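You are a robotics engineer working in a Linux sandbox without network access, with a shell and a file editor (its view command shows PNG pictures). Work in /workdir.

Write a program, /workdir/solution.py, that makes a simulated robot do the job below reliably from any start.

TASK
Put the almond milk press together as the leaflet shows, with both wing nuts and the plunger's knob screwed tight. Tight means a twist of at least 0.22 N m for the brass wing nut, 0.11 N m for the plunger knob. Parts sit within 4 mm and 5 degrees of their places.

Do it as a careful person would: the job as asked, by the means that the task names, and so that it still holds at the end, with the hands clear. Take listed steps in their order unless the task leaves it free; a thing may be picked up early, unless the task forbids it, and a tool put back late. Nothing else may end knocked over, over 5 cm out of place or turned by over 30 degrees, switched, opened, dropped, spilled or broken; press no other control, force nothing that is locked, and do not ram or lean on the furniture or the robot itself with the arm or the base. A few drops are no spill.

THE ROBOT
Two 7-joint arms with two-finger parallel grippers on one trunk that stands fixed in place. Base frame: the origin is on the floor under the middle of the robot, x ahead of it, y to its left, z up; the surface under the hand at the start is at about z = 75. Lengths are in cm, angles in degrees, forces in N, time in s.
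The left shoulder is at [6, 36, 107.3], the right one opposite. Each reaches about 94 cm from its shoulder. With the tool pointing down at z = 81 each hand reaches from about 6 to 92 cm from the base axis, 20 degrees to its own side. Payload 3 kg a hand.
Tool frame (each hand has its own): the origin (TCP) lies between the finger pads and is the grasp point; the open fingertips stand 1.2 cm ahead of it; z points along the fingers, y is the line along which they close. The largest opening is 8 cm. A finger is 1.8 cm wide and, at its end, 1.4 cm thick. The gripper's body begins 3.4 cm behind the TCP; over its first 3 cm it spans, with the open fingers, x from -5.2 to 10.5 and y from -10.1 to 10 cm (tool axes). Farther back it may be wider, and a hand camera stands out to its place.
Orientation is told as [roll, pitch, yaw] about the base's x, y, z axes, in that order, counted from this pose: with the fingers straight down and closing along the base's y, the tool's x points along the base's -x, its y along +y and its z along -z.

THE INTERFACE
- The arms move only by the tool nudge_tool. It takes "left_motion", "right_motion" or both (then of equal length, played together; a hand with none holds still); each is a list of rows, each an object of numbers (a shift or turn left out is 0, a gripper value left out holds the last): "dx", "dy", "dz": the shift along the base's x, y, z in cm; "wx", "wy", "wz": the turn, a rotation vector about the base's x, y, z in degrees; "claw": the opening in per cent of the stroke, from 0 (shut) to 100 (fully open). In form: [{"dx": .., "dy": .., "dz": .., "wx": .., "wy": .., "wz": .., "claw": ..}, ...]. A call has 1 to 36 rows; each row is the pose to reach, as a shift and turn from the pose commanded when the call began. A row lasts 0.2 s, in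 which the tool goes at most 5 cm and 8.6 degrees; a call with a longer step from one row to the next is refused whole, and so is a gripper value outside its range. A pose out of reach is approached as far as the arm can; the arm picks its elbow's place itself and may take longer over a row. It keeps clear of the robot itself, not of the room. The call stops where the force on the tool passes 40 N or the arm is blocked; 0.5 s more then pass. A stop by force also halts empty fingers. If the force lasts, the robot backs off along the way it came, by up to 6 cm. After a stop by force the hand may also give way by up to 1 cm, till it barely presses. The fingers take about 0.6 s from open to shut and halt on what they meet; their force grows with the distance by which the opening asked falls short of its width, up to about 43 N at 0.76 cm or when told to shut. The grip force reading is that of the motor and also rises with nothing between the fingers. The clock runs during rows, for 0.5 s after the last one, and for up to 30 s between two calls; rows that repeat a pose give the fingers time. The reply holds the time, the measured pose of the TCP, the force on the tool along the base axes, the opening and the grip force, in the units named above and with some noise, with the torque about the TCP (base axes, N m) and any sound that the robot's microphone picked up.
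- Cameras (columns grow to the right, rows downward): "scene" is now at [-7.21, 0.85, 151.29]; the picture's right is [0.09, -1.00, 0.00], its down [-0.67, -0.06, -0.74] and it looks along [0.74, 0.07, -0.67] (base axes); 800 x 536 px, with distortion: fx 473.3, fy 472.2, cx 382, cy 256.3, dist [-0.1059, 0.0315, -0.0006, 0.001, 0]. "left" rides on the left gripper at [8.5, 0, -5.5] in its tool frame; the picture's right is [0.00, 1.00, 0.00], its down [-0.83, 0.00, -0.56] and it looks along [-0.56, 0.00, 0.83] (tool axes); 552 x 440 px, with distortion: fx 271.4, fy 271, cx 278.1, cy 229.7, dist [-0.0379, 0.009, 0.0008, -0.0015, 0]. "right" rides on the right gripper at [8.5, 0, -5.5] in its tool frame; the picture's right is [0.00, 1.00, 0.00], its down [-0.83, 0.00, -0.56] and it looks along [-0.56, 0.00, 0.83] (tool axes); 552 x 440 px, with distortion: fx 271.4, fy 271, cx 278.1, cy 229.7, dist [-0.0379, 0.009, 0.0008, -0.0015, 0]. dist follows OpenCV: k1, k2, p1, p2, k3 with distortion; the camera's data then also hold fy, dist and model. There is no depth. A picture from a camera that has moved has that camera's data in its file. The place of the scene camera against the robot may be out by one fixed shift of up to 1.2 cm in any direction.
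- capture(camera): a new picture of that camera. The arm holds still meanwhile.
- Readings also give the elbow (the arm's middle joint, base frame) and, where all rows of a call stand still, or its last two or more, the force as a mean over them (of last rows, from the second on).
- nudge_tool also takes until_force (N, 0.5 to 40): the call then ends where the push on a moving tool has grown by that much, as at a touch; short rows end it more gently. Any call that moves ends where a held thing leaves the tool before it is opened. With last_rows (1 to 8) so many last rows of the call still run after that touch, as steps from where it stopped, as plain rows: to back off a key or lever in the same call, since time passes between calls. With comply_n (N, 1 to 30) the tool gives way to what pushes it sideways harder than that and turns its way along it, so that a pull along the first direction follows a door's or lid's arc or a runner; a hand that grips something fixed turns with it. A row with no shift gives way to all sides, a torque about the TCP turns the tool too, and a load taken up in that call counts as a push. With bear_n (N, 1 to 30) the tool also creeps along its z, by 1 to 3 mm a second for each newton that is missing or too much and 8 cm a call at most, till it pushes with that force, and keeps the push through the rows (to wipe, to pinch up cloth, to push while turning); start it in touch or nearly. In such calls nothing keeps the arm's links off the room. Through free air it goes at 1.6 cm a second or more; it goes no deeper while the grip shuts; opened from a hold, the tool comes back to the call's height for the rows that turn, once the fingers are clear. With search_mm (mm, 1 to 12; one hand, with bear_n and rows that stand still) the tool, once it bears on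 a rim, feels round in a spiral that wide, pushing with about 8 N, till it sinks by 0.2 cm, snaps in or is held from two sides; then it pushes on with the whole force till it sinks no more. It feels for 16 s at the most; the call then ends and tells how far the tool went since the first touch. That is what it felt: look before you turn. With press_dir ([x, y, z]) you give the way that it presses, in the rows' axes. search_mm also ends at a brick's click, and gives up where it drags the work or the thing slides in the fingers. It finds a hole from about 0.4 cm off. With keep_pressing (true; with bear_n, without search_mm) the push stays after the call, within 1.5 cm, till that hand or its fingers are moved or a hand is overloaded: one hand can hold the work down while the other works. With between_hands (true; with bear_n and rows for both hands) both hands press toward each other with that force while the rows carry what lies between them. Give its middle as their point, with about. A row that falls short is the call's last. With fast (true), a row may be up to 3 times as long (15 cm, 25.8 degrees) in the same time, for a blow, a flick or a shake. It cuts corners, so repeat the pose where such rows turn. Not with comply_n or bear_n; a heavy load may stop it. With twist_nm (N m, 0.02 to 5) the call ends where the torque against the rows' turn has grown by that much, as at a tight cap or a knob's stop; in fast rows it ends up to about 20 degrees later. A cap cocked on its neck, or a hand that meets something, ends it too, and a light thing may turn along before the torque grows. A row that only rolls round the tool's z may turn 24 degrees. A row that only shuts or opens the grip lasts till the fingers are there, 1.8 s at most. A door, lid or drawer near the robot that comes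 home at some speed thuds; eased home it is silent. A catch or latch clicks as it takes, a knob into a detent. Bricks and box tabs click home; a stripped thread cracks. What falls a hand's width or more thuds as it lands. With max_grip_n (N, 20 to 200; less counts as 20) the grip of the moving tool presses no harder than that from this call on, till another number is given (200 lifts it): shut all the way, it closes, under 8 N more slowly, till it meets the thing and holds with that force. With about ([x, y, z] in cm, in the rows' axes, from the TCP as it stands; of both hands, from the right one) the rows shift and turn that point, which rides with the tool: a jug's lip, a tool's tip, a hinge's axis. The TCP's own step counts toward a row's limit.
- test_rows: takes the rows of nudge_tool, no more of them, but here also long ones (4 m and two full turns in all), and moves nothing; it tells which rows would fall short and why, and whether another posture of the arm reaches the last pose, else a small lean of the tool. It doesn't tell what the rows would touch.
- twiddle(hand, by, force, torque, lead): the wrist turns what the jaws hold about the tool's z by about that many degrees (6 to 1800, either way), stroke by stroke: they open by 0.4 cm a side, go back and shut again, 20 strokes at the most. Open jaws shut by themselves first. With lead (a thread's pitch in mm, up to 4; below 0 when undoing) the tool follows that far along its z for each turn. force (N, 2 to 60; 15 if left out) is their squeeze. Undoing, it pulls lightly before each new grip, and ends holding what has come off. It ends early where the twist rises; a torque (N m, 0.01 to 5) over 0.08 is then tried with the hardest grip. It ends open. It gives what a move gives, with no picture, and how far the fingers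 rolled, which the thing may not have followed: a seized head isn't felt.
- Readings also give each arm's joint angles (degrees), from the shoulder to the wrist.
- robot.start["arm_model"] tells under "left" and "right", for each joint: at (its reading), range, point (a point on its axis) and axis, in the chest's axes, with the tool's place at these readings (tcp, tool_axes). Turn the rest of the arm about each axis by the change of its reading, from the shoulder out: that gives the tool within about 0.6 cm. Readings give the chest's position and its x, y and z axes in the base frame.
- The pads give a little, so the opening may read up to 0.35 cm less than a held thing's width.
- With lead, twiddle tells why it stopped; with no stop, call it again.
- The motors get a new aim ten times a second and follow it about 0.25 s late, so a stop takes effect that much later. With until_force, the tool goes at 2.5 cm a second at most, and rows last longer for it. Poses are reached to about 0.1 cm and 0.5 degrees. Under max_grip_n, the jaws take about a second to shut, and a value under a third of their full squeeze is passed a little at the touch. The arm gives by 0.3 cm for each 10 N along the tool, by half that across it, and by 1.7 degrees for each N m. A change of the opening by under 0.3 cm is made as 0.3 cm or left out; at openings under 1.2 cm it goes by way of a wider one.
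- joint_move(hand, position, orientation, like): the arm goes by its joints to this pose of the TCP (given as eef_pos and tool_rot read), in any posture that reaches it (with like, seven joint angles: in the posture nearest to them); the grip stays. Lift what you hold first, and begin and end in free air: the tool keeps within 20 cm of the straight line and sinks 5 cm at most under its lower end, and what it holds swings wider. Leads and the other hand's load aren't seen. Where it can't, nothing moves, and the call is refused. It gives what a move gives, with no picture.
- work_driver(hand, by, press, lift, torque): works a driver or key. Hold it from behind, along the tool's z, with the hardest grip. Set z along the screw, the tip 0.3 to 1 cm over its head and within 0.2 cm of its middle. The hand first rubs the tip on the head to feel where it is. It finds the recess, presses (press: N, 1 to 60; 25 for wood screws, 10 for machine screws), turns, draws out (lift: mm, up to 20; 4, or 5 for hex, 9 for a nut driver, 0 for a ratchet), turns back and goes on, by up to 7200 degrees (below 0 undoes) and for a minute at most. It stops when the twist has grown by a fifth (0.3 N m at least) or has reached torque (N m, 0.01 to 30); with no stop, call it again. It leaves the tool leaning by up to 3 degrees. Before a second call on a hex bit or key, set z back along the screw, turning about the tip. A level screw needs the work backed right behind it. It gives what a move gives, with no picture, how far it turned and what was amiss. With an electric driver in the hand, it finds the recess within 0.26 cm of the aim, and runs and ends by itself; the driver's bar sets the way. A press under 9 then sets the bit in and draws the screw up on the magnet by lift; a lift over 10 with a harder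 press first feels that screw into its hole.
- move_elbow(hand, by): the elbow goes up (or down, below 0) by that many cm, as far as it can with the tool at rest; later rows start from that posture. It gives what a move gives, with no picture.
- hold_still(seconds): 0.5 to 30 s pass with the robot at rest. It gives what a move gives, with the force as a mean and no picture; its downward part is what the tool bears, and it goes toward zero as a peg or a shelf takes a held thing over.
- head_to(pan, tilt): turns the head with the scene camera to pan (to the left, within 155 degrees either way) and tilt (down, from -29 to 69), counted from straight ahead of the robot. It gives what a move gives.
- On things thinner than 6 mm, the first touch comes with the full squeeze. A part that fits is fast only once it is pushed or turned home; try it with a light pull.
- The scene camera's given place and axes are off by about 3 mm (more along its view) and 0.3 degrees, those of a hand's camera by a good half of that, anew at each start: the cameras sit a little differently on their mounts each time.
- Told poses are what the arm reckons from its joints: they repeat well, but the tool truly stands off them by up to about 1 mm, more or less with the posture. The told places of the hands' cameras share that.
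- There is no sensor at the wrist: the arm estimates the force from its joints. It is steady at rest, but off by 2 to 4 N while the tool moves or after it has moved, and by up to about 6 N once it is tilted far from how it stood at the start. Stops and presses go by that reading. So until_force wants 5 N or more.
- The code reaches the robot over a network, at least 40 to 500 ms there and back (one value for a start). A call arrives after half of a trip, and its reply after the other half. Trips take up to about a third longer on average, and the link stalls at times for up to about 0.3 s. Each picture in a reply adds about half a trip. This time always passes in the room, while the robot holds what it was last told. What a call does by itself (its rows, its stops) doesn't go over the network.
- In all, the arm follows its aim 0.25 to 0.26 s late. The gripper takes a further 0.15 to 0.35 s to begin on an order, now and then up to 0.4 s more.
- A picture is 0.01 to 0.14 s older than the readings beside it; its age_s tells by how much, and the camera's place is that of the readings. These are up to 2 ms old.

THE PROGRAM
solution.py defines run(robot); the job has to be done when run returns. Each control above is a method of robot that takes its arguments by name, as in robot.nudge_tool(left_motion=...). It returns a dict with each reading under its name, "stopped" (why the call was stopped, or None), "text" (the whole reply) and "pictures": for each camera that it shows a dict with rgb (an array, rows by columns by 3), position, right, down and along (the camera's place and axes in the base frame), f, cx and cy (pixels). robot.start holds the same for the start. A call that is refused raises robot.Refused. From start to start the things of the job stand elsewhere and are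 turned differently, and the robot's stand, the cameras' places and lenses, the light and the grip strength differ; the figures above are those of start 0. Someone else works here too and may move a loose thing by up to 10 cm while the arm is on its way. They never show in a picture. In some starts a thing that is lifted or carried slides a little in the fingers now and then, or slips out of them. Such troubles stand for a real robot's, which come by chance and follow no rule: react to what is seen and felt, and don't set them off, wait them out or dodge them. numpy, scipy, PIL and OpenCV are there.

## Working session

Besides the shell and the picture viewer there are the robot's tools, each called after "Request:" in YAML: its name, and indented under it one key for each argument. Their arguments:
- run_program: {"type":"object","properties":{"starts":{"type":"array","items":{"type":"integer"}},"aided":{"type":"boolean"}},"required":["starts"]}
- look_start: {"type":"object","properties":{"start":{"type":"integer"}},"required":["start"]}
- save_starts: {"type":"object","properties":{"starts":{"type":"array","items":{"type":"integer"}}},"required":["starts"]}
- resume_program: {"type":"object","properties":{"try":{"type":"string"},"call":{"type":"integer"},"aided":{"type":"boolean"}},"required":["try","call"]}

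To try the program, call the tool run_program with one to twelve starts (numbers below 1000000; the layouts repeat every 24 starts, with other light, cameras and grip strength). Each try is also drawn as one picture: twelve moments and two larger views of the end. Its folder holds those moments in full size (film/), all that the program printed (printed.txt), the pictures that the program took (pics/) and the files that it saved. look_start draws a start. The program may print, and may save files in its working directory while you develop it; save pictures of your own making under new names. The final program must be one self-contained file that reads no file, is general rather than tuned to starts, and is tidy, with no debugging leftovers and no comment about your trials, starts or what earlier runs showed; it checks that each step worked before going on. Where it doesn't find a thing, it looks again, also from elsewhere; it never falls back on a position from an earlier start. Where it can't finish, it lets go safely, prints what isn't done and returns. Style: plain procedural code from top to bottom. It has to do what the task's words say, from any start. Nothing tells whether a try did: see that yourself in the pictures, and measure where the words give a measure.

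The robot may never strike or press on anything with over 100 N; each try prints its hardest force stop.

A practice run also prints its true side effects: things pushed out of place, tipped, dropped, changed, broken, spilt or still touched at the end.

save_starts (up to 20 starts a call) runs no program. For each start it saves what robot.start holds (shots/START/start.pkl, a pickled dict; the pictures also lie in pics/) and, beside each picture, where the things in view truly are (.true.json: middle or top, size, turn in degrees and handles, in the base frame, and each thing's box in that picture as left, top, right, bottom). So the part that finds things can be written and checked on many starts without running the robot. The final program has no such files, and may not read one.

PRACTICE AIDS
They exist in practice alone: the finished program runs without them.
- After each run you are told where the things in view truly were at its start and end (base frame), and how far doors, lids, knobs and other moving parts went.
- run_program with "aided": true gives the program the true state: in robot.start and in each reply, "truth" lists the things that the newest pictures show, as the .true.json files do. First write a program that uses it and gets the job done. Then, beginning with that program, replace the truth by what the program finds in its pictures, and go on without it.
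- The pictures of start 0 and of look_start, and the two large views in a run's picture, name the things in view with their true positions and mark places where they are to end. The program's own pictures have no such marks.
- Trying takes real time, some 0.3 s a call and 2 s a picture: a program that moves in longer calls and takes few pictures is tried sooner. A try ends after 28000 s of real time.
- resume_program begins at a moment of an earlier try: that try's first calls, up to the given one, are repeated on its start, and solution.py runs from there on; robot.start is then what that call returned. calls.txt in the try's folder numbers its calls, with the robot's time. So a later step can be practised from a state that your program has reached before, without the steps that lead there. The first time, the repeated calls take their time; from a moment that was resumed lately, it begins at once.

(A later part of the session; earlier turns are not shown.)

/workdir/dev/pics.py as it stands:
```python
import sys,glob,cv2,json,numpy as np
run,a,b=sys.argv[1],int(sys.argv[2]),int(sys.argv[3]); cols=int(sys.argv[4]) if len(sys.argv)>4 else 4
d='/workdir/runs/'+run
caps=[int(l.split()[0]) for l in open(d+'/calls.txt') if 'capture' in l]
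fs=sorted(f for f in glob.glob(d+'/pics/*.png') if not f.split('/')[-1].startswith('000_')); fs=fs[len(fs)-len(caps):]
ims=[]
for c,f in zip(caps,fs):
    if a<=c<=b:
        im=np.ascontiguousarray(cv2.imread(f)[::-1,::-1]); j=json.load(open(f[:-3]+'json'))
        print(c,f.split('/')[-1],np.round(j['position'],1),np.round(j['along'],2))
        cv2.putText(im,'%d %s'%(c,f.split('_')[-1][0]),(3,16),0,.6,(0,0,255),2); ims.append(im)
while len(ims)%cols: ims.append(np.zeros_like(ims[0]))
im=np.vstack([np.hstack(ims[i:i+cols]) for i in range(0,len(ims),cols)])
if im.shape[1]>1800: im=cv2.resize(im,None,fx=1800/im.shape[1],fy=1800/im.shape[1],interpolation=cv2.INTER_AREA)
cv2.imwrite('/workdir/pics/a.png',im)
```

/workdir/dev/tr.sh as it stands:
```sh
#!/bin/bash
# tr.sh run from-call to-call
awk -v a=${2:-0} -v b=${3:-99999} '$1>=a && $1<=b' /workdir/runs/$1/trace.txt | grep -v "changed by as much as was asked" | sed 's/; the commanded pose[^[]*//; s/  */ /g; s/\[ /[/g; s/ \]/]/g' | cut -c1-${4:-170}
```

```bash
cd /workdir; python3 dev/pics.py 042_start113 108 133 4; cat src/70_job.py
```

```text
109 129_right.png [ 58.2 -11.5  93.7] [ 0.3   0.65 -0.7 ]
111 132_right.png [ 69.  -48.3 104.9] [ 0.26 -0.36 -0.9 ]
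113 134_right.png [ 69.  -48.5 100.7] [ 0.27 -0.35 -0.9 ]
120 141_right.png [ 68.6 -48.7 100.6] [ 0.29 -0.34 -0.9 ]
125 147_right.png [ 56.  -46.6 113.5] [ 0.56  0.   -0.83]
128 150_right.png [ 56.  -28.7 113.5] [ 0.56  0.   -0.83]
130 153_right.png [ 52.6 -24.9 112.2] [ 0.64  0.23 -0.74]
132 155_right.png [ 52.7 -25.   86.4] [ 0.64  0.23 -0.74]


# ---------------------------------------------------------------- taking parts and putting them in

# The height over the table at which each part comes to rest; for nuts and knob, before they are screwed on.
SEAT_HEIGHT = dict(bowl=2.2, stand=2.6, disc=3.8, cylinder=4.0, plunger=4.0, sleeve=2.2, crossbar=15.0, nut=17.35, knob=20.4)
ROD_TOP = 20.75

# How far above that height a part may seem to stop and still be down; where it catches it stops higher.
STOPS_SHORT = dict(disc=0.3, cylinder=0.3, sleeve=6.0, nut=0.33, knob=0.25)
SITS_IN = dict(disc="stand", cylinder="stand", plunger="cylinder", knob="crossbar")

# The parts that are built in, with their poses in the frame of the press.
BUILT = {}


def seat_of(name):
    """A part's place in the frame of the press. Of two alike, the one further left takes the left post."""
    kind = kind_of(name)
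    if kind not in ("sleeve", "nut"):
        return shift(*BUILT.get(SITS_IN.get(kind), np.eye(4))[:2, 3], SEAT_HEIGHT[kind])
    twin = kind + (" 2" if name.endswith("1") else " 1")
    side = -BUILT[twin][0, 3] if twin in BUILT else (WORLD[name][1, 3] - WORLD[twin][1, 3]) * WORLD["press"][1, 0]
    return shift(np.copysign(POST_X, side), 0, SEAT_HEIGHT[kind])


def look_closely(robot, name):
    """Measures a part from above, from two sides."""
    place, hand = middle_of(name), HANDS[int(middle_of(name)[1] < 0)]
    views = [view for side in (-6, 6) if (view := look_from_above(robot, hand, place + side * Y, TABLE + 24))]
    if not views or not locate(name, views):
        search(robot, name)


def get_ready(robot, name, seat, aside):
    """Brings an open hand over a part and measures the part; gives the hand, its grasp and the goals that this serves."""
    near, spare_goals, measured, plan = {}, None, False, None
    for attempt in range(8):
        goals = [] if aside else [seat_goal(name, seat)]
        cost, hand, tool, served = best_pick(name, goals, near)
        if cost > DETOUR + 4:
            spare_goals = stopovers(name, seat) if spare_goals is None else spare_goals
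            cost, hand, tool, served = best_pick(name, goals + spare_goals, near)
        if measured and hand in near and is_near(tool_pose(hand), shift(z=PEEK) @ tool, 2, 15):
            return hand, tool, served
        if measured and is_near(plan["part"], WORLD[name], 0.3, 6):
            return plan["hand"], shift(*(middle_of(name) - middle_of(name, plan["part"]))) @ plan["tool"], plan["served"]
        measured = False
        if hand is None:
            (search if attempt % 2 else look_closely)(robot, name)
            spare_goals = None
            continue
        near, plan = {hand: shift(z=PEEK) @ tool}, dict(hand=hand, tool=tool, served=served, part=WORLD[name])
        down = cross_over(robot, hand, near[hand], OPENING[kind_of(name)])
        if down is None:
            continue
        views = [look(robot, hand)]
        if notice_changes(views[0]):
            spare_goals = None
            continue
        if len(down) > 1:
            if follow(robot, hand, down):
                continue
            views.append(look(robot, hand))
        measured = locate(name, views)
        if not measured:
            search(robot, name)
    raise Stuck(f"found no way to take the {name}")


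def level_nut(robot, hand, name, tool):
    """Presses on both wings of a nut that lies with one wing down, as the fingers would miss that one."""
    tip = apply(tool, (-0.9 * np.clip(8 * tool[2, 0], -1, 1), 0, 1.2))
    set_jaws(robot, hand, FORK)
    if move_exactly(robot, hand, shift(*(apply(WORLD[name], 0.7 * Z) - tip + 2.2 * Z)) @ tool):
        feel_down(robot, hand, 2.1, 0.2)
        WORLD[name] = levelled("nut", WORLD[name])
    rise(robot, hand, tool[2, 3] + PEEK - tool_pose(hand)[2, 3])


def close_on(robot, hand, tool, squeeze):
    """Comes down to a grasp and shuts the fingers; tells whether they hold something."""
    height = 0.85 * PEEK
    if not move_exactly(robot, hand, shift(z=height) @ tool) or feel_down(robot, hand, height, 0.4) > 0.4:
        return False
    set_jaws(robot, hand, 0, max_grip_n=squeeze)
    return holds_something(hand)


def lift(robot, hand):
    """Lifts the held part. A nut or the knob is drawn in from the table's edge meanwhile, as it could roll off there."""
    start = tool_pose(hand)
    from_edge = apply(inverse(WORLD["leaflet"]), start[:3, 3])[0] + TABLE_EDGE
    for inward in (10 - from_edge, 6 - from_edge) if kind_of(LOAD["name"]) in SCREWED else ():
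        clear = shift(z=BOARD_TOP + 0.8) @ start
        way = line_between(clear, shift(*(inward * WORLD["leaflet"][:3, 0] + PEEK * Z)) @ start, 0.8)
        if inward > 1 and room_along(hand, np.array(way), opening_of(hand), LOAD).min() > 0.5:
            return follow(robot, hand, line_between(start, clear, 0.8) + way)
    return rise(robot, hand, PEEK, 0.8)


def take(robot, name, seat, aside):
    """Picks a part up; gives the goals that its grip serves, or None if the grasp failed."""
    kind = kind_of(name)
    hand, tool, goals = get_ready(robot, name, seat, aside)
    wings = WORLD[name][:3, 0]
    if kind == "nut" and abs(tilt_of(WORLD[name]) - 90) < 15 and abs(wings[2]) > 0.13 and abs(wings @ tool[:3, 1]) > 0.9:
        level_nut(robot, hand, name, tool)
        hand, tool, goals = get_ready(robot, name, seat, aside)
    # A nut that isn't taken by both wings could shoot out of a hard grip, so it is held lightly.
    pinched = kind == "nut" and abs(WORLD[name][:3, 0] @ tool[:3, 1]) < 0.95
    if not close_on(robot, hand, tool, LIGHT_GRIP if pinched else FULL_GRIP):
        MISSES.append(tool)
        set_jaws(robot, hand, OPENING[kind])
        rise(robot, hand, tool[2, 3] + PEEK - tool_pose(hand)[2, 3])
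        if len(MISSES) % 3 == 0:
            search(robot, name)
        return None
    if kind == "sleeve" and tilt_of(WORLD[name]) < 10:
        WORLD["peg " + name] = WORLD[name]
    if kind in REVERSIBLE and (tool[:3, 3] - middle_of(name)) @ WORLD[name][:3, 2] < 0:
        WORLD[name] = WORLD[name] @ look_alikes(kind)[-1]
    LOAD.update(name=name, hand=hand, grip=inverse(tool_pose(hand)) @ WORLD[name])
    lift(robot, hand)
    if holds_something(hand) and not measure_load(look(robot, hand)) and kind in SCREWED:
        return stopovers(name, seat)
    return goals


def still_held():
    """Whether the part is still in the fingers; if not, it is taken to be under where it was last."""
    if LOAD and not holds_something(LOAD["hand"]):
        WORLD[LOAD["name"]] = tool_pose(LOAD["hand"]) @ LOAD["grip"]
        LOAD.clear()
    return bool(LOAD)


def let_go(robot):
    name, hand = LOAD["name"], LOAD["hand"]
    WORLD[name] = tool_pose(hand) @ LOAD["grip"]
    LOAD.clear()
    set_jaws(robot, hand, OPENING[kind_of(name)])
    rise(robot, hand, PEEK)


def best_goal(goals):
    """Of some goals, the one that suits the grip best, and the tool pose there; or None."""
    name, hand, choices = LOAD["name"], LOAD["hand"], [(np.inf, None, None)]
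    for goal in goals:
        raised = dict(goal, pose=shift(z=0 if goal["final"] else 0.8) @ goal["pose"])
        tools, costs = best_tool_poses(hand, name, raised, inverse(LOAD["grip"])[None])
        choices.append((costs[0], goal, tools[0]))
    return min(choices, key=lambda choice: choice[0])[1:]


def set_aside(robot, tool):
    """Sets the held part down on a board."""
    hand = LOAD["hand"]
    if travel(robot, hand, shift(z=1.5) @ tool) and still_held():
        feel_down(robot, hand, 3.4, 0.2)
        let_go(robot)


def put_down(robot):
    """Sets the held part down on a free spot, just as it is held."""
    name, hand = LOAD["name"], LOAD["hand"]
    for spot in free_spots(name)[:1]:
        way = (spot - middle_of(name, tool_pose(hand) @ LOAD["grip"])) * (1, 1, 0)
        travel(robot, hand, shift(*way) @ tool_pose(hand))
    feel_down(robot, hand, tool_pose(hand)[2, 3] - TABLE, 0.5)
    let_go(robot)


def tool_for(seat):
    """The tool pose, nearest to the present one, that has the held part in its seat, or on the rod if that was measured."""
    if "rod" in LOAD:
        seat = pose_at(LOAD["rod"] + seat[2, 3] * Z)
    part = tool_pose(LOAD["hand"]) @ LOAD["grip"]
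    place = WORLD["press"] @ seat @ shift(z=EARLY.get(kind_of(LOAD["name"]), 0))
    if LOAD["name"] == "crossbar":
        axes = place @ turn(Z, 180 * (part[:3, 0] @ place[:3, 0] < 0))
    else:
        axes = aligning(part[:3, 2], Z) @ part
    return pose_at(place[:3, 3], axes[:3, :3]) @ inverse(LOAD["grip"])


def measure_rod(view):
    """Notes where the tip of the plunger's rod stands in the frame of the press."""
    expected = WORLD["press"] @ shift(*BUILT.get("crossbar", BUILT["plunger"])[:2, 3], ROD_TOP)
    load = [(kind_of(LOAD["name"]), WORLD[LOAD["name"]])]
    pose, score = fit("tip", expected, [view], load, (5, 3, 2, 1.5), (0.2, 0.2, 0.003, 0.02, 0.02, 0.02))
    LOAD["rod"] = apply(inverse(WORLD["press"]), (pose if score > SURE else expected)[:3, 3]) * (1, 1, 0)


def hover(robot, seat, tool):
    """Brings the held part over its seat, looking at both from high up first; tells whether it got there."""
    name, hand = LOAD["name"], LOAD["hand"]
    above = shift(z=RISE[kind_of(name)]) @ tool
    # The crossbar would hide the press from the camera, so it stops beside it.
    beside = 8 * np.copysign(1, -tool[0, 1]) * tool[:3, 1] * (name == "crossbar")
    down = cross_over(robot, hand, shift(*(beside + 2 * Z)) @ above)
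    if down is None or not still_held():
        return False
    view = look(robot, hand)
    measure_load(view)
    if notice_changes(view, [name]):
        return False
    if not locate_press(view):
        search(robot, "press")
        return False
    if name in ("crossbar", "knob"):
        measure_rod(view)
    target = shift(z=RISE[kind_of(name)]) @ tool_for(seat)
    if not is_near(target, above, 1.5, 8):
        return False
    stopped = follow(robot, hand, line_between(tool_pose(hand), shift(z=0.8) @ target, 2.0))
    blocked = stopped or feel_down(robot, hand, 0.8) > 0.3
    if still_held() and blocked:
        MISSES.append(tool)
    return still_held() and not blocked


def line_up(robot, seat):
    """Lines the hovering part up by sight; tells whether that worked."""
    name, hand = LOAD["name"], LOAD["hand"]
    for _ in range(3):
        view = look(robot, hand)
        if not measure_load(view):
            return False
        if name != "crossbar":
            locate_press(view)
        target = shift(z=RISE[kind_of(name)]) @ tool_for(seat)
        if not move_exactly(robot, hand, target):
            return False
        if is_near(view["tool"], target, 0.5, 3):
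            return True
    return False


def insert(robot, seat):
    """Lowers the lined-up part, feeling for the way in where it catches; tells whether it is to be let go."""
    name, hand = LOAD["name"], LOAD["hand"]
    kind, start = kind_of(name), tool_pose(hand)
    floor = start[2, 3] - RISE[kind]
    # The crossbar takes the rod first, and then draws it over till the posts line up too.
    if name == "crossbar" and feel_down(robot, hand, 2.8) < 0.2:
        LOAD.pop("rod")
        move(robot, hand, at_height(tool_for(seat), tool_pose(hand)[2, 3]), 0.2)
    for searches_left in range(3 if name == "crossbar" else 1, -1, -1):
        feel_down(robot, hand, tool_pose(hand)[2, 3] - floor + 0.4, 0.3 if RISE[kind] < 5 else 0.45)
        short = tool_pose(hand)[2, 3] - floor
        # A nut or the knob that meets nothing has gone past its thread.
        if kind in SCREWED and short < -0.3 and not READING["stopped"]:
            break
        if short > (0.1 if kind in SCREWED else STOPS_SHORT.get(kind, 0.5)):
            short = feel_down(robot, hand, short + 0.5, *(0.1, 15) if short < 0.9 else (0.3, 10)) - 0.5
        if short < STOPS_SHORT.get(kind, 0.5) or not holds_something(hand):
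            return True
        if searches_left:
            command(robot, "nudge_tool", **{hand + "_motion": [{"dx": 0}] * 3}, bear_n=10, search_mm=3, press_dir=[0, 0, -1])
    # A part that won't come off again is better let go and looked at than pulled.
    return bool(move(robot, hand, at_height(tool_pose(hand), start[2, 3] + 1), 0.4, until_force=9))


def is_seated(name, seat, views):
    """Measures a part at its seat; tells whether it sits there."""
    kind, place = kind_of(name), apply(WORLD["press"], seat[:3, 3])
    upright = pose_at(place, (aligning(WORLD[name][:3, 2], Z) @ WORLD[name])[:3, :3])
    starts = [start @ turn(Z, heading) for start in (upright, at_height(pose_at(WORLD[name][:3, 3], upright[:3, :3]), place[2]))
              for heading in range(0, 180 if kind == "nut" else 1, 15)]
    pose, score = best_of([fit_among(name, start, views, (0.5, 0.5, 0.02, 3, 3, 10), (6, 4, 2.5, 1.5)) for start in starts])
    if score < (SEEN if kind == "disc" else SURE):
        perched = best_of([fit_among(name, shift(z=0.5) @ upright @ turn(Z, heading) @ turn(X, tilt), views,
                                     (0.5, 0.5, 0.3, 8, 8, 20), (8, 5, 3, 1.5))
                           for tilt in (0, 10) for heading in range(0, 360, 45)])
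        pose, score = perched if perched[1] > score + 0.1 else (pose, score)
    WORLD[name] = pose
    # The foot of a sleeve is hard to place from above, but one that stands this near its post is on it.
    off = (pose[:3, 3] - place) * ((0.4, 0.4, 1) if kind == "sleeve" else 1)
    return score > SEEN and np.linalg.norm(off) < 0.4 and tilt_of(pose) < (10 if kind in SCREWED else 4)


def check_seated(robot, hand, name, seat):
    """Looks at a part that was just let go, if need be from a second side; tells whether it sits in its place."""
    first = look(robot, hand)
    locate_press(first)
    if is_seated(name, seat, [first]):
        return True
    place = apply(WORLD["press"], seat[:3, 3])
    second = look_from_above(robot, hand, place, max(place[2] + 9, TABLE + 26))
    return bool(second) and locate_press(second) and is_seated(name, seat, [first, second])


def carry(robot, name, seat, aside=False):
    """Takes a part once, to its seat or else to a board; tells whether it is seated."""
    goals = take(robot, name, seat, aside)
    hand = LOAD.get("hand")
    for attempt in range(7):
        if not still_held():
            break
        goal, tool = best_goal([seat_goal(name, seat) if goal["final"] else goal for goal in goals])
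        if goal is None and not any(goal["final"] for goal in goals):
            break
        if goal is None or attempt == 4:
            goals = stopovers(name, seat)
        elif not goal["final"]:
            set_aside(robot, tool)
            if not LOAD:
                return False
        elif hover(robot, seat, tool) and line_up(robot, seat) and insert(robot, seat):
            let_go(robot)
            return check_seated(robot, hand, name, seat)
    if still_held():
        put_down(robot)
    if goals is None:
        return False
    # A part that slipped right over its seat may have fallen into it.
    over_seat = np.linalg.norm((WORLD[name] - WORLD["press"] @ seat)[:2, 3]) < 1.5
    if over_seat and check_seated(robot, hand, name, seat):
        return True
    search(robot, name)
    return False


def join_to_press(name, seat):
    """From now on the part is looked for, and steered round, as a piece of the press."""
    local = inverse(WORLD["press"]) @ WORLD.pop(name)
    offset = np.clip(local[:2, 3] - seat[:2, 3], -0.3, 0.3) * (kind_of(name) not in ("sleeve", "crossbar", "nut", "knob"))
    BUILT[name] = shift(*offset) @ seat @ turn(Z, heading_of(local[:3, 0]) * (name != "crossbar"))
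    SHAPES["press"] = joined(SHAPES["press"], SHAPES[kind_of(name)], BUILT[name])


def build_in(robot, name):
    kind, seat = kind_of(name), seat_of(name)
    for _ in range(12):
        if carry(robot, name, seat) and (kind not in SCREWED or screw_on(robot, name, seat)):
            join_to_press(name, shift(z=-SCREWED.get(kind, 0)) @ seat)
            return
    raise Stuck(f"the {name} would not go into its place")


def clear_ahead(robot):
    """Moves small parts away that would be hard to reach beside the finished press."""
    for name in [name for name in ("nut 1", "nut 2", "knob") if name in WORLD]:
        if np.linalg.norm(middle_of(name)[:2] - WORLD["press"][:2, 3]) > 22:
            continue
        cost_now, world, press = taking_cost(name), dict(WORLD), SHAPES["press"]
        for other in PARTS[:PARTS.index("crossbar") + 1]:
            if other in world:
                sides = (-POST_X, POST_X) if kind_of(other) == "sleeve" else (0,)
                for x in sides:
                    SHAPES["press"] = joined(SHAPES["press"], SHAPES[kind_of(other)], shift(x, 0, SEAT_HEIGHT[kind_of(other)]))
                del WORLD[other]
        cost_then = taking_cost(name)
        WORLD.update(world)
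        SHAPES["press"] = press
        if cost_then > max(cost_now + 1.5, 5):
            carry(robot, name, seat_of(name), aside=True)


def cost_of_site(press):
    """The cost of building with the base at a pose: for turning the nuts and the knob, and for taking the parts near it."""
    before, others = WORLD["press"], [name for name in WORLD if name != "press"]
    points = np.vstack([apply(WORLD[name], SHAPES[kind_of(name)]["edges"][::3, :3]) for name in others])
    if distance_to("press", press, points).min() < min(distance_to("press", before, points).min(), 1.2):
        return np.inf
    WORLD["press"] = press
    taking = sum(min(taking_cost(name), 15) for name in PARTS if np.linalg.norm(middle_of(name)[:2] - before[:2, 3]) < 20)
    WORLD["press"] = before
    turning = max(turning_hand(place)[1] for place in apply(press, [(POST_X, 0, 23), (-POST_X, 0, 23), (0, 0, 27)]))
    return taking + 30 * max(turning - 0.7, 0)


def make_room(robot):
    """Slides the base a little by its posts, if the hands could not do their work where it stands."""
    if cost_of_site(WORLD["press"]) < 4:
        return
    ways = [way for way in lattice((0, -2, -3, -4), (0, -1.5, 1.5, -3, 3), (0,)) if np.linalg.norm(way) < 4.3]
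    way = min(ways, key=lambda way: cost_of_site(shift(*way) @ WORLD["press"]) + 0.2 * np.linalg.norm(way) + 4 * way.any())
    wanted = shift(*way) @ WORLD["press"]
    for x in (POST_X, -POST_X) if way.any() else ():
        top = (x, 0, POST_TOP - 1.8)
        hand = turning_hand(apply(WORLD["press"], top))[0]
        tools = pose_at(apply(WORLD["press"], top)) @ np.array([grip for grip, _ in grasps((0, 0, 0), X, -Z, LEANS)])
        costs = pose_costs(hand, tools, 3.0, PEEK)
        tool = tools[costs.argmin()]
        if np.isinf(costs.min()) or not travel(robot, hand, shift(z=PEEK) @ tool, 3.0) or not locate_press(look(robot, hand)):
            continue
        if move_exactly(robot, hand, shift(*(apply(WORLD["press"], top) - apply(tool, 0.35 * Z))) @ shift(z=PEEK) @ tool):
            if feel_down(robot, hand, PEEK, 0.5) < 0.4:
                set_jaws(robot, hand, 0)
                drawn = apply(wanted, top) - apply(WORLD["press"], top)
                move(robot, hand, shift(*drawn) @ tool_pose(hand), 0.3, until_force=25)
                WORLD["press"] = shift(*drawn / 2) @ WORLD["press"]
            set_jaws(robot, hand, 3.0)
            rise(robot, hand, 2 * PEEK)
            pose, score = find("press", [look(robot, hand)], around(middle_of("press"), 5))
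            note("press", pose) if score > SURE else search(robot, "press")
```

View /workdir/pics/a.png

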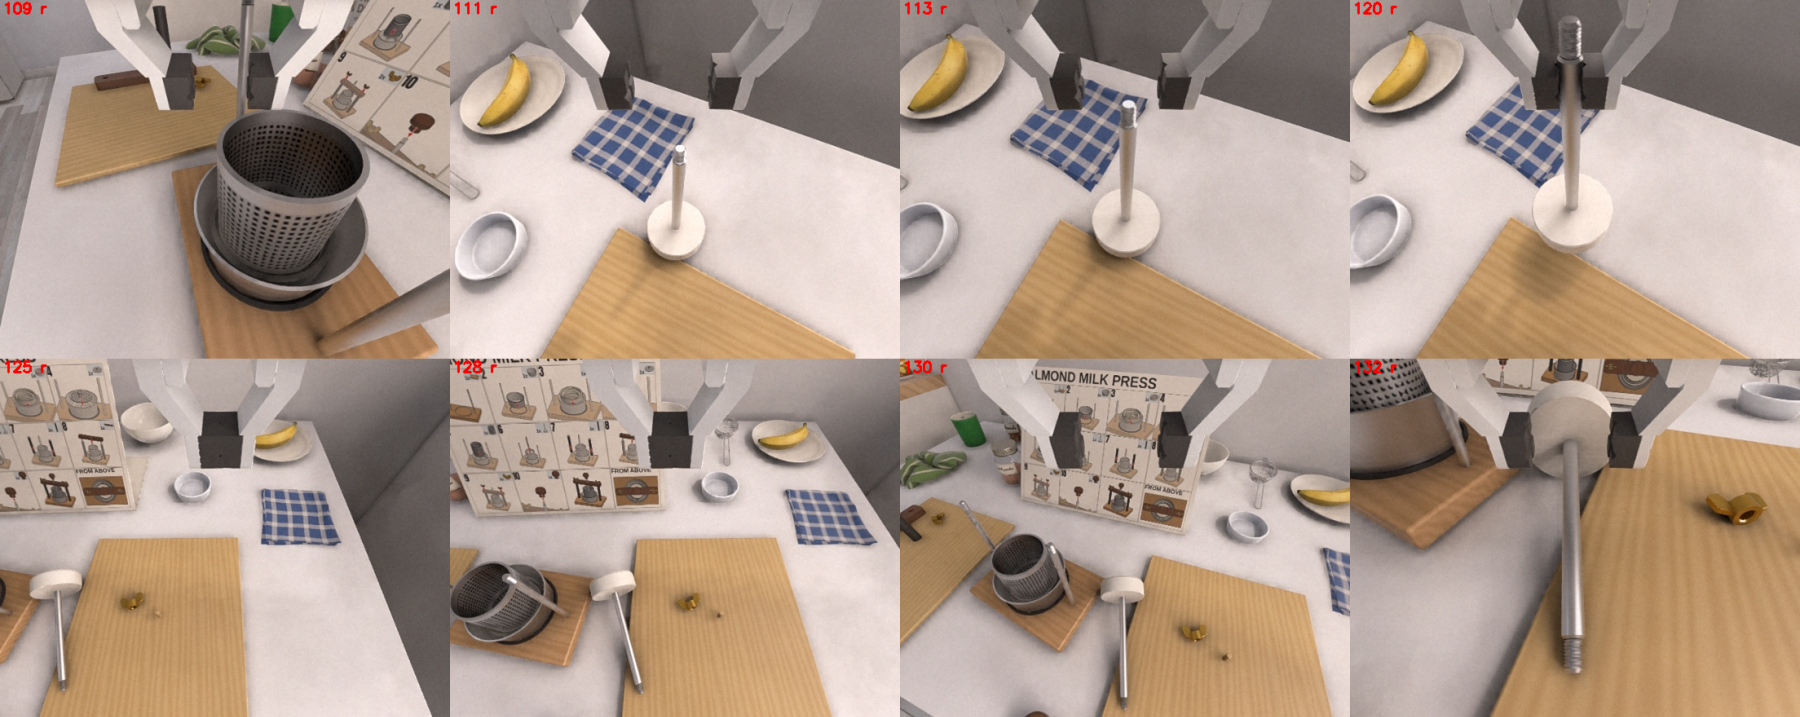

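```bash
cd /workdir; dev/tr.sh 042_start101 570 610 190; python3 dev/pics.py 042_start101 576 598 4; cat src/50_plan.py
```

```text
 572 1028.6 locate True s0.69 knob@[52.3 -45.4 77.8] t0 e[-0.02 -0.01 -0.03] T0
 572 1028.6 best_pick knob cost 0.1 right [52.3 -45.4 78.9] slant 6 span 41 swing 2 bend 27 roll 1 goals 1
 578 1039.3 lift None [52.3 -45.4 82.8]
 579 1039.3 measure_load True s0.88 w3.82 knob@[52.3 -45.4 81.7] t3 e[0.08 -0.04 -0.08] T0 grip [-0.15 0. 1.12 0.06 0.01 -1.]
 579 1039.3 best_goal final True right [63.4 -6. 98.3] slant 4 span 59 swing 1 bend 62 roll 2
 581 1045.8 ! right {} stopped in row 16 (right hand): the held thing left the tool['heard: thud'] F [0.8, -1.2, 0.2] z 101.33
 581 1045.8 cross_over FAILED at right [60.7 -15.4 101.3] slant 4 span 53 swing 1 bend 61 roll 4 for right [63.4 -6. 101.3] slant 4 span 59 swing 1 bend 65 roll 2
 581 1045.8 hover -> False
 587 1052.6 find knob s0.89 [74.2 -8.5 76.9] t72
 587 1052.6 search -> None
 587 1052.6 best_pick knob cost 6.6 right [73.7 -8.9 77.5] slant 19 span 69 swing 14 bend 71 roll -10 goals 1
 589 1058.5 find knob none
 591 1062.7 find knob none
 591 1062.7 find knob none
 591 1062.7 locate False s0.00 knob@[74.2 -8.5 76.9] t72
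 597 1071.2 find knob s0.16 [68.4 -0.1 78.9] t84
579 631_right.png [ 44.6 -43.6  89.2] [ 0.46 -0.11 -0.88]
584 636_right.png [ 46.2 -24.4 113.5] [ 0.56 -0.   -0.83]
587 639_right.png [ 46.3  -6.4 113.5] [ 0.56 -0.01 -0.83]
589 641_right.png [ 66.6 -13.6 114.9] [ 0.26  0.35 -0.9 ]
591 644_right.png [ 67.7 -13.1  88.4] [ 0.27  0.34 -0.9 ]
594 647_right.png [ 59.8 -17.6 113.5] [ 0.56  0.01 -0.83]
597 650_right.png [ 59.8   0.4 113.6] [ 0.56  0.   -0.83]


# ---------------------------------------------------------------- planning grasps and routes

SWEEP = (0, 1.2, 3, 5.5, 9, 13, 17)
PEEK = 4.0
DETOUR = 5.0

# The tool poses that could not be reached, or at which a grasp has failed.
MISSES = []


def gaps_to_world(centres, radii, skip=()):
    """How far each ball is from the table, its ends, the row of things beside the leaflet and all known things."""
    radii = np.broadcast_to(radii, centres.shape[:-1])
    back, side, up = np.moveaxis(apply(inverse(WORLD["leaflet"]), centres), -1, 0)
    row = np.maximum(3.5 - back, np.minimum(up - 3.5, np.maximum(up - 13, -side)))
    gaps = np.min([up, TABLE_END + np.minimum(up / 3, 12) - np.abs(side), row, 13 - back], 0) - radii
    for name, pose in WORLD.items():
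        kind = kind_of(name).replace("board", "board_with_margin")
        form = SHAPES[kind]
        local = np.abs(apply(inverse(pose), centres) - form["middle"])
        near = (local - form["reach"]).max(-1) - radii < np.minimum(gaps, 3)
        if name not in skip and near.any():
            gaps[near] = np.minimum(gaps[near], distance_to(kind, pose, centres[near]) - radii[near])
    return gaps


def pose_costs(hand, poses, opening, rise, skip=()):
    """The cost of coming down to each tool pose from rise above it; infinite where it can't be done."""
    local = hand_balls(opening)
    costs, room = np.full(len(poses), np.inf), np.full(len(poses), 3.0)
    able = np.flatnonzero((poses[:, 2, :3] @ local[:, :3].T + poses[:, 2, 3:] - local[:, 3]).min(1) > TABLE + 0.05)
    effort = np.maximum(strain(hand, poses[able]), strain(hand, shift(z=rise) @ poses[able]))
    slant = np.degrees(np.arccos(np.clip(-poses[able, 2, 2], -1, 1)))
    able, ease = able[effort < 1], (2 * effort ** 2 + (np.minimum(slant, 45) / 35) ** 2)[effort < 1]
    for height in SWEEP:
        gaps = gaps_to_world(*arm_balls(hand, shift(z=height) @ poses[able], opening), skip)
        room[able] = np.minimum(room[able], gaps[:, 2 * len(FINGER):].min(1))
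        clear = (gaps[:, :2 * len(FINGER)].min(1) > 0.05) & (room[able] > 0.3)
        able, ease = able[clear], ease[clear]
    costs[able] = ease + 0.25 * (3 - room[able]) ** 2
    for miss in MISSES:
        costs += 4 * (np.linalg.norm(poses[:, :3, 3] - miss[:3, 3], axis=1) < 1.5) * (np.abs(poses[:, :3, 1] @ miss[:3, 1]) > 0.93)
    return costs


def grasps(point, closing, pointing, leans, cost=0.0, on_pad=(0, 0.35)):
    """Tool poses in a part's frame, leaning about the closing line, that have point at on_pad (x, z of the tool)."""
    found = []
    for side, lean in itertools.product((1, -1), leans):
        across, ahead = side * unit(np.array(closing, float)), unit(np.array(pointing, float))
        pose = pose_at(point, np.array([np.cross(across, ahead), across, ahead]).T) @ turn(Y, lean)
        found.append((pose @ shift(-on_pad[0], 0, -on_pad[1]), cost))
    return found


LEANS = (0, -12, 12, -24, 24, -36, 36)
WIDE_LEANS = LEANS + (-48, 48, -60, 60, -75, 75, -90, 90)
ANY_LEAN = range(-180, 180, 6)
GRASPS = dict(
    bowl=grasps((5.41, 0, 3.8), (1, 0, -0.144), (-0.144, 0, -1), LEANS),
    stand=grasps((0, 0, 1.15), Y, -Z, LEANS[:3]) + grasps((0, 0, 1.55), Y, -Z, LEANS[:5], 1)
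    + [grasp for out in circle(1, 0, 16)[:8] for grasp in grasps(4.25 * out + 2.1 * Z, out, -Z, LEANS[:1], 3)],
    disc=grasps((0, 0, 1.3), Y, -Z, LEANS[:1]) + grasps((0, 0, 1.5), Y, -Z, LEANS[1:]),
    cylinder=grasps((3.76, 0, 6.65), X, -Z, LEANS) + grasps((3.76, 0, 6.85), X, -Z, WIDE_LEANS[7:11], 3),
    plunger=grasps((0, 0, 14.3), Y, -Z, WIDE_LEANS) + grasps((0, 0, 9), Y, -Z, WIDE_LEANS[7:], 1, (0, 0.7))
    + grasps((0, 0, 4.5), Y, -Z, WIDE_LEANS[3:], 2, (0, 0.7)) + grasps((3.0, 0, 1.08), Z, -X, LEANS[:1], 4),
    sleeve=grasps((0, 0, 11.95), Y, -Z, WIDE_LEANS) + grasps((0, 0, 11.5), Y, -Z, WIDE_LEANS[7:], 1, (0, 0.75)),
    crossbar=grasps((3.7, 0, 1.1), Y, -Z, LEANS[:1]) + grasps((3.7, 0, 1.3), Y, -Z, LEANS[1:])
    + grasps((5.8, 0, 1.3), Y, -Z, LEANS, 1) + grasps((8, 0, 1.3), Y, -Z, LEANS, 3)
    + grasps((3.7, 0, 1.97), Y, -Z, LEANS[:1], 4),
    nut=[grasp for cost, on_pad in ((0, (0, 0.6)), (0.8, (0, 0.88)), (1.2, (0.4, 0.8)), (1.2, (-0.4, 0.8)))
         for grasp in grasps((0, 0, 1.6), X, -Z, ANY_LEAN, cost, on_pad)],
    knob=grasps((0, 0, 2.55), X, -Z, ANY_LEAN) + grasps((0, 0, 2.35), X, -Z, ANY_LEAN, 1, (0, 0.75)),
)

# Pinches about the middle of a lying nut, in level axes. They only serve to move it to a better place.
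PINCHES = [grasp for closing in circle(1, 0, 24)[:12]
           for cost, on_pad in ((2, (0, 0.6)), (2, (0.45, 0.8)), (2, (-0.45, 0.8)), (2.3, (0, 1.0)), (4, (0, 1.35)))
           for grasp in grasps((0, 0, 0), closing, -Z, (0, -14, 14, -28, 28, -36, 36, -45, 45), cost, on_pad)]
OPENING = dict(bowl=2.4, stand=2.0, disc=3.0, cylinder=2.4, plunger=3.4, sleeve=3.6, crossbar=5.4, nut=5.0, knob=5.8)

# How far above its seat each part is held to line it up, and how far above it it is let go.
RISE = dict(bowl=1.0, stand=4.6, disc=1.6, cylinder=1.4, plunger=8.0, sleeve=16.3, crossbar=6.4, nut=1.2, knob=1.0)
EARLY = dict(sleeve=0.8)
ANY_TURN = np.array([turn(Z, angle) for angle in range(0, 360, 15)])
HALF_TURN = ANY_TURN[::12]
REVERSIBLE = ("sleeve", "cylinder")


def look_alikes(kind):
    """The turns that leave a part looking the same."""
    if kind in REVERSIBLE:
        return np.r_[ANY_TURN, shift(z=2 * SHAPES[kind]["middle"][2]) @ turn(X, 180) @ ANY_TURN]
    return HALF_TURN if kind in ("stand", "crossbar", "nut") else ANY_TURN


def levelled(kind, pose):
    """For a part on its side, the pose turned about its axis so that its x lies level."""
    if not 40 < tilt_of(pose) < 160 or kind in ("stand", "crossbar"):
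        return pose
    across = unit(np.cross(Z, pose[:3, 2]))
    return pose_at(pose[:3, 3], np.array([across, np.cross(pose[:3, 2], across), pose[:3, 2]]).T)


def sight_costs(tools, height):
    """The cost of the hand's camera seeing the spot under the tool, at a height, from low down or at its picture's edge."""
    cameras = tools @ CAMERA_MOUNT
    rays = unit(tools[..., :3, 3] * (1, 1, 0) + height * Z - cameras[..., :3, 3])
    aside = np.degrees(np.arccos(np.sum(rays * cameras[..., :3, 2], -1)))
    low = 35 + np.degrees(np.arcsin(rays[..., 2]))
    costs = (np.maximum(aside - 22, 0) / 5) ** 2 + (np.maximum(low, 0) / 10) ** 2
    return np.where(costs < 9, costs, np.inf)


def best_tool_poses(hand, name, goal, grips, near=None):
    """For each grip (a tool pose in the part's frame), its best place on the part at a goal, and the cost.

    A goal has the part's pose, the turns that may be given to it, the height to come down from, the cost of what is
    left to do, and whether it is final. With near, poses far from that tool pose cost more.
    """
    tools = goal["pose"] @ goal["turns"] @ grips[:, None]
    costs = goal["onward"] + (sight_costs(tools, goal["pose"][2, 3]) if goal["final"] else np.zeros(tools.shape[:2]))
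    before, WORLD[name] = WORLD[name], goal["pose"]
    skip = [name] if goal["final"] or LOAD else []
    costs[np.isfinite(costs)] += pose_costs(hand, tools[np.isfinite(costs)], OPENING[kind_of(name)], goal["rise"], skip)
    WORLD[name] = before
    if near is not None:
        costs += 0.35 * np.linalg.norm(tools[..., :3, :3] - near[:3, :3], axis=(-2, -1))
    best = np.arange(len(grips)), costs.argmin(1)
    return tools[best], costs[best]


def resting_goal(pose, turns, onward=0.0):
    return dict(pose=pose, turns=turns, rise=PEEK, onward=onward, final=False)


def seat_goal(name, seat):
    kind = kind_of(name)
    return dict(pose=WORLD["press"] @ seat @ shift(z=EARLY.get(kind, 0)), rise=RISE[kind], onward=0.0, final=True,
                turns=HALF_TURN if kind == "crossbar" else ANY_TURN)


def goal_costs(hand, name, goal, grips):
    return best_tool_poses(hand, name, goal, grips)[1]


def grasp_table(options):
    return (np.array(column) for column in zip(*options))


def free_spots(name):
    """A few clear places on each board, those nearest to the robot first."""
    spots, radius = [], min(SHAPES[kind_of(name)]["reach"][:2].max(), 6)
    for board in [other for other in WORLD if kind_of(other) == "board"]:
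        places = apply(WORLD[board], lattice((-8, 0, 8), (-8, 0, 8), (BOARD_TOP,)))
        places = places[gaps_to_world(places + 3.5 * Z, 0.0, [name]) > 2.4]
        clear = [place for place in places if all(np.min(distance_to(kind, pose, place + np.outer((0.5, 2), Z))) > radius + 2
                                                  for kind, pose in things_near(place, 12, [name]))]
        spots += sorted(clear, key=lambda place: np.hypot(place[0] - 50, place[1]))[:2]
    return spots


def stopovers(name, seat):
    """Goals on the boards where a part can be set down, to be taken again by a grip that suits its seat."""
    kind, goals = kind_of(name), []
    grips, extra = grasp_table(GRASPS[kind])
    ways = dict(nut=[(90, 360)], knob=[(0, 0), (99, 360)], crossbar=[(0, 180)], stand=[(0, 180)]).get(kind, [(0, 0)])
    if kind == "nut" and tilt_of(WORLD[name]) > 130:
        ways.append((122, 360))
    if kind in ("plunger", *REVERSIBLE) and tilt_of(WORLD[name]) > 45:
        ways += AS_FALLEN[kind]
    seated = {hand: goal_costs(hand, name, seat_goal(name, seat), grips) + extra for hand in HANDS}
    for spot, (tilt, period) in itertools.product(free_spots(name), ways):
        for heading in range(0, max(period, 1), 30):
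            pose = pose_at(spot) @ lying(kind, turn(Z, heading) @ turn(X, tilt))
            goal = resting_goal(pose, look_alikes(kind), DETOUR + 0.04 * np.linalg.norm(spot - middle_of(name)))
            if stands_free(name, pose):
                useful = {hand: np.isfinite(seated[hand]) for hand in HANDS}
                onward = np.concatenate([goal_costs(hand, name, goal, grips[useful[hand]]) + seated[hand][useful[hand]]
                                         for hand in HANDS])
                goals.append(dict(goal, pose=shift(z=0.6) @ pose, onward=onward.min(initial=np.inf)))
    return [goal for goal in goals if np.isfinite(goal["onward"])]


def centred_pinches(grips):
    """Centres grips on a nut between the two places that the pads touch; also gives the cost of these lying askew."""
    points = carried(inverse(grips), SHAPES["nut"]["edges"][::3, :3])
    askew = []
    for reach in (1.15, 0.9):
        on_pad = (np.abs(points[..., 0]) < reach - 0.25) & (np.abs(points[..., 2] - 0.2) < reach - 0.2)
        weights = np.exp(15 * np.multiply.outer((1, -1), points[..., 1])) * on_pad
        touches = np.einsum("sgp,gpa->sga", weights, points) / (weights.sum(2, keepdims=True) + 1e-30)
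        askew.append(np.degrees(np.arccos(unit(touches[0] - touches[1])[:, 1])))
    costs = (np.max(askew, 0) / 12) ** 2
    # Squeezed nearly along its axis, a nut turns square to the pads by itself.
    costs = np.where((np.abs(grips[:, 2, 1]) > 0.94) & on_pad.any(1), np.minimum(costs, 2.5), costs)
    return grips @ np.array([shift(y=y) for y in touches.mean(0)[:, 1]]), np.where(costs < 9, costs, np.inf)


def ways_to_take(name, hand, pinch=False, near=None):
    """The best grips (in the part's frame) on a part as it lies, their tool poses and their costs."""
    kind = kind_of(name)
    pose, turns = (WORLD[name], ANY_TURN[:1]) if pinch else (levelled(kind, WORLD[name]), look_alikes(kind))
    grips, extra = grasp_table(PINCHES if pinch else GRASPS[kind])
    if pinch:
        grips, risks = centred_pinches(inverse(pose) @ pose_at(middle_of(name)) @ turn(Z, heading_of(pose[:3, 0])) @ grips)
        extra = extra + risks
    tools, costs = best_tool_poses(hand, name, resting_goal(pose, turns), grips, near)
    able = np.argsort(costs + extra)[:min(60, np.isfinite(costs + extra).sum())]
    return grips[able], tools[able], (costs + extra)[able]


def best_pick(name, goals, near):
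    """The cost, hand and tool pose of the best way to take a part to one of some goals, and the goals it serves."""
    choices, aside = [(np.inf, None, None, goals)], [goal for goal in goals if not goal["final"]]
    for hand, pinch in itertools.product(HANDS, (False, True) if aside and kind_of(name) == "nut" else (False,)):
        grips, tools, costs = ways_to_take(name, hand, pinch, near.get(hand))
        served = aside if pinch else goals
        if len(grips) and served:
            costs = costs + np.min([goal_costs(hand, name, goal, grips) for goal in served], 0)
            choices.append((costs.min() + 0.6 * (hand not in near), hand, tools[costs.argmin()], served))
    return min(choices, key=lambda choice: choice[0])


def taking_cost(name):
    return min(ways_to_take(name, hand, pinch)[2].min(initial=np.inf)
               for hand in HANDS for pinch in {False, kind_of(name) == "nut"})


def stroke_middle(hand, place):
    """The tool pose, pointing down at a place, that leaves the wrist the most room to turn both ways."""
    poses = pose_at(place) @ np.array([turn(Z, heading) for heading in range(0, 360, 5)]) @ DOWN
    return poses[np.abs(posture(hand, poses)["roll"] + 45).argmin()]


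def turning_hand(place):
    """The hand that reaches a place from above more easily, and its strain there."""
    arms = {hand: stroke_middle(hand, place)[None] for hand in HANDS}
    hand = min(HANDS, key=lambda hand: posture(hand, arms[hand])["span"][0])
    return hand, strain(hand, arms[hand])[0]


def within_reach(hand, poses):
    """The poses, drawn toward the shoulder as far as the arm needs."""
    poses = np.array(poses)
    for _ in range(3):
        arm = posture(hand, poses)
        back = unit(((6, 36 * SIDE[hand], 0) - arm["wrist"]) * (1, 1, 0))
        poses[:, :3, 3] += back * np.maximum(arm["span"] - 71.3, 0)[:, None]
    return poses


def outline_points(kind):
    edges = SHAPES[kind]["edges"]
    return edges[np.linspace(0, len(edges) - 1, 120).astype(int), :3]


def at_height(pose, height):
    return shift(z=height - pose[2, 3]) @ pose


def cargo_points(load):
    return apply(load["grip"], outline_points(kind_of(load["name"]))) if load else np.zeros((0, 3))


def room_along(hand, path, opening, load):
    """How near the arm and its load come to anything, at each pose of a path; exact up to 5 cm."""
    centres, radii = arm_balls(hand, path, opening)
    cargo = carried(path, cargo_points(load))
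    radii = np.r_[radii, np.zeros(cargo.shape[1])]
    return gaps_to_world(np.concatenate([centres, cargo], 1), radii + 2, [load.get("name")]).min(1) + 2


def passing_height(load):
    """What a long way keeps above. Loose parts may have been moved, but nuts and knob bounce far if they fall from high."""
    if not load:
        return TABLE + 20
    loose = [name for name in WORLD if kind_of(name) in GRASPS and name != load["name"] and kind_of(load["name"]) not in SCREWED]
    return max((apply(WORLD[name], outline_points(kind_of(name)))[:, 2].max() + 2 for name in loose), default=TABLE)


def let_down(hand, start, level, goal, opening, load, lowest):
    """The way from start along a level path, no higher than it has to be, so that a part that slips doesn't fall far."""
    heights, free = level[:, 2, 3].copy(), np.ones(len(level), bool)
    for height in np.arange(heights[0] - 1.5, lowest, -1.5):
        poses = within_reach(hand, [at_height(pose, height) for pose in level])
        free &= (room_along(hand, poses, opening, load) > 4.5) & (strain(hand, poses) < 1.1)
        heights[free] = height
    heights = np.r_[start[2, 3], heights, goal[2, 3]]
    heights = np.max([heights[:-2], heights[1:-1], heights[2:]], 0)
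    heights = np.minimum(np.maximum.accumulate(heights), np.maximum.accumulate(heights[::-1])[::-1])
    corners = [start] + [at_height(pose, height) for pose, height in zip(level, heights)]
    return list(within_reach(hand, [pose for a, b in zip(corners, corners[1:]) for pose in line_between(a, b, 4.2, 8)]))


def route(hand, start, goal, opening, load):
    """The room to spare on the best way from start to goal, its poses as far as above goal, and its end."""
    points = np.vstack([hand_balls(opening)[:, :3], cargo_points(load)])
    hang = max(pose[2, 3] - apply(pose, points)[:, 2].min() for pose in (start, goal))
    floor, lowest = max(start[2, 3], goal[2, 3]), passing_height(load) + hang
    heights = sorted({max(floor, TABLE + height + hang) for height in (0, 6, 10, 16, 22, 26, 31)})
    if np.linalg.norm(goal[:2, 3] - start[:2, 3]) > 12:
        heights = [height for height in heights if height >= lowest] + [height for height in heights[::-1] if height < lowest]
    best = (-np.inf, None, None)
    for back, height, wind in itertools.product((0, 12, 24), heights, (0, 1, -1)):
        corners = [start, at_height(start, height), at_height(goal, height), goal]
        if back:
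            corners[2:2] = [shift(-back) @ corners[1], shift(-back) @ corners[2]]
        legs = [line_between(a, b, 3.8, 7.5, wind * (index == len(corners) // 2 - 1)) + [b]
                for index, (a, b) in enumerate(zip(corners, corners[1:]))]
        path = within_reach(hand, [start] + sum(legs, []))
        if np.abs(np.diff(posture(hand, path)["roll"])).max() > 90:
            continue
        # Straight above its ends the path needs no more room than was asked of the ends themselves.
        aside = np.min([np.linalg.norm(path[:, :2, 3] - end[:2, 3], axis=1)
                        + [np.linalg.norm(turn_between(end, pose)) / 8 for pose in path] for end in (start, goal)], 0)
        spare = np.min(room_along(hand, path, opening, load) - np.minimum(aside - 0.5, 2.5))
        spare -= 3 * max(0, strain(hand, path).max() - 1.1)
        if spare > best[0]:
            best = (spare, path, legs)
        if spare >= 0:
            break
    spare, path, legs = best
    if path is None:
        return best
    if load:
        return spare, let_down(hand, start, path[len(legs[0]) - 1:-len(legs[-1])], goal, opening, load, lowest), path[-1]
    return spare, list(path[1:-len(legs[-1])]), path[-1]
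```

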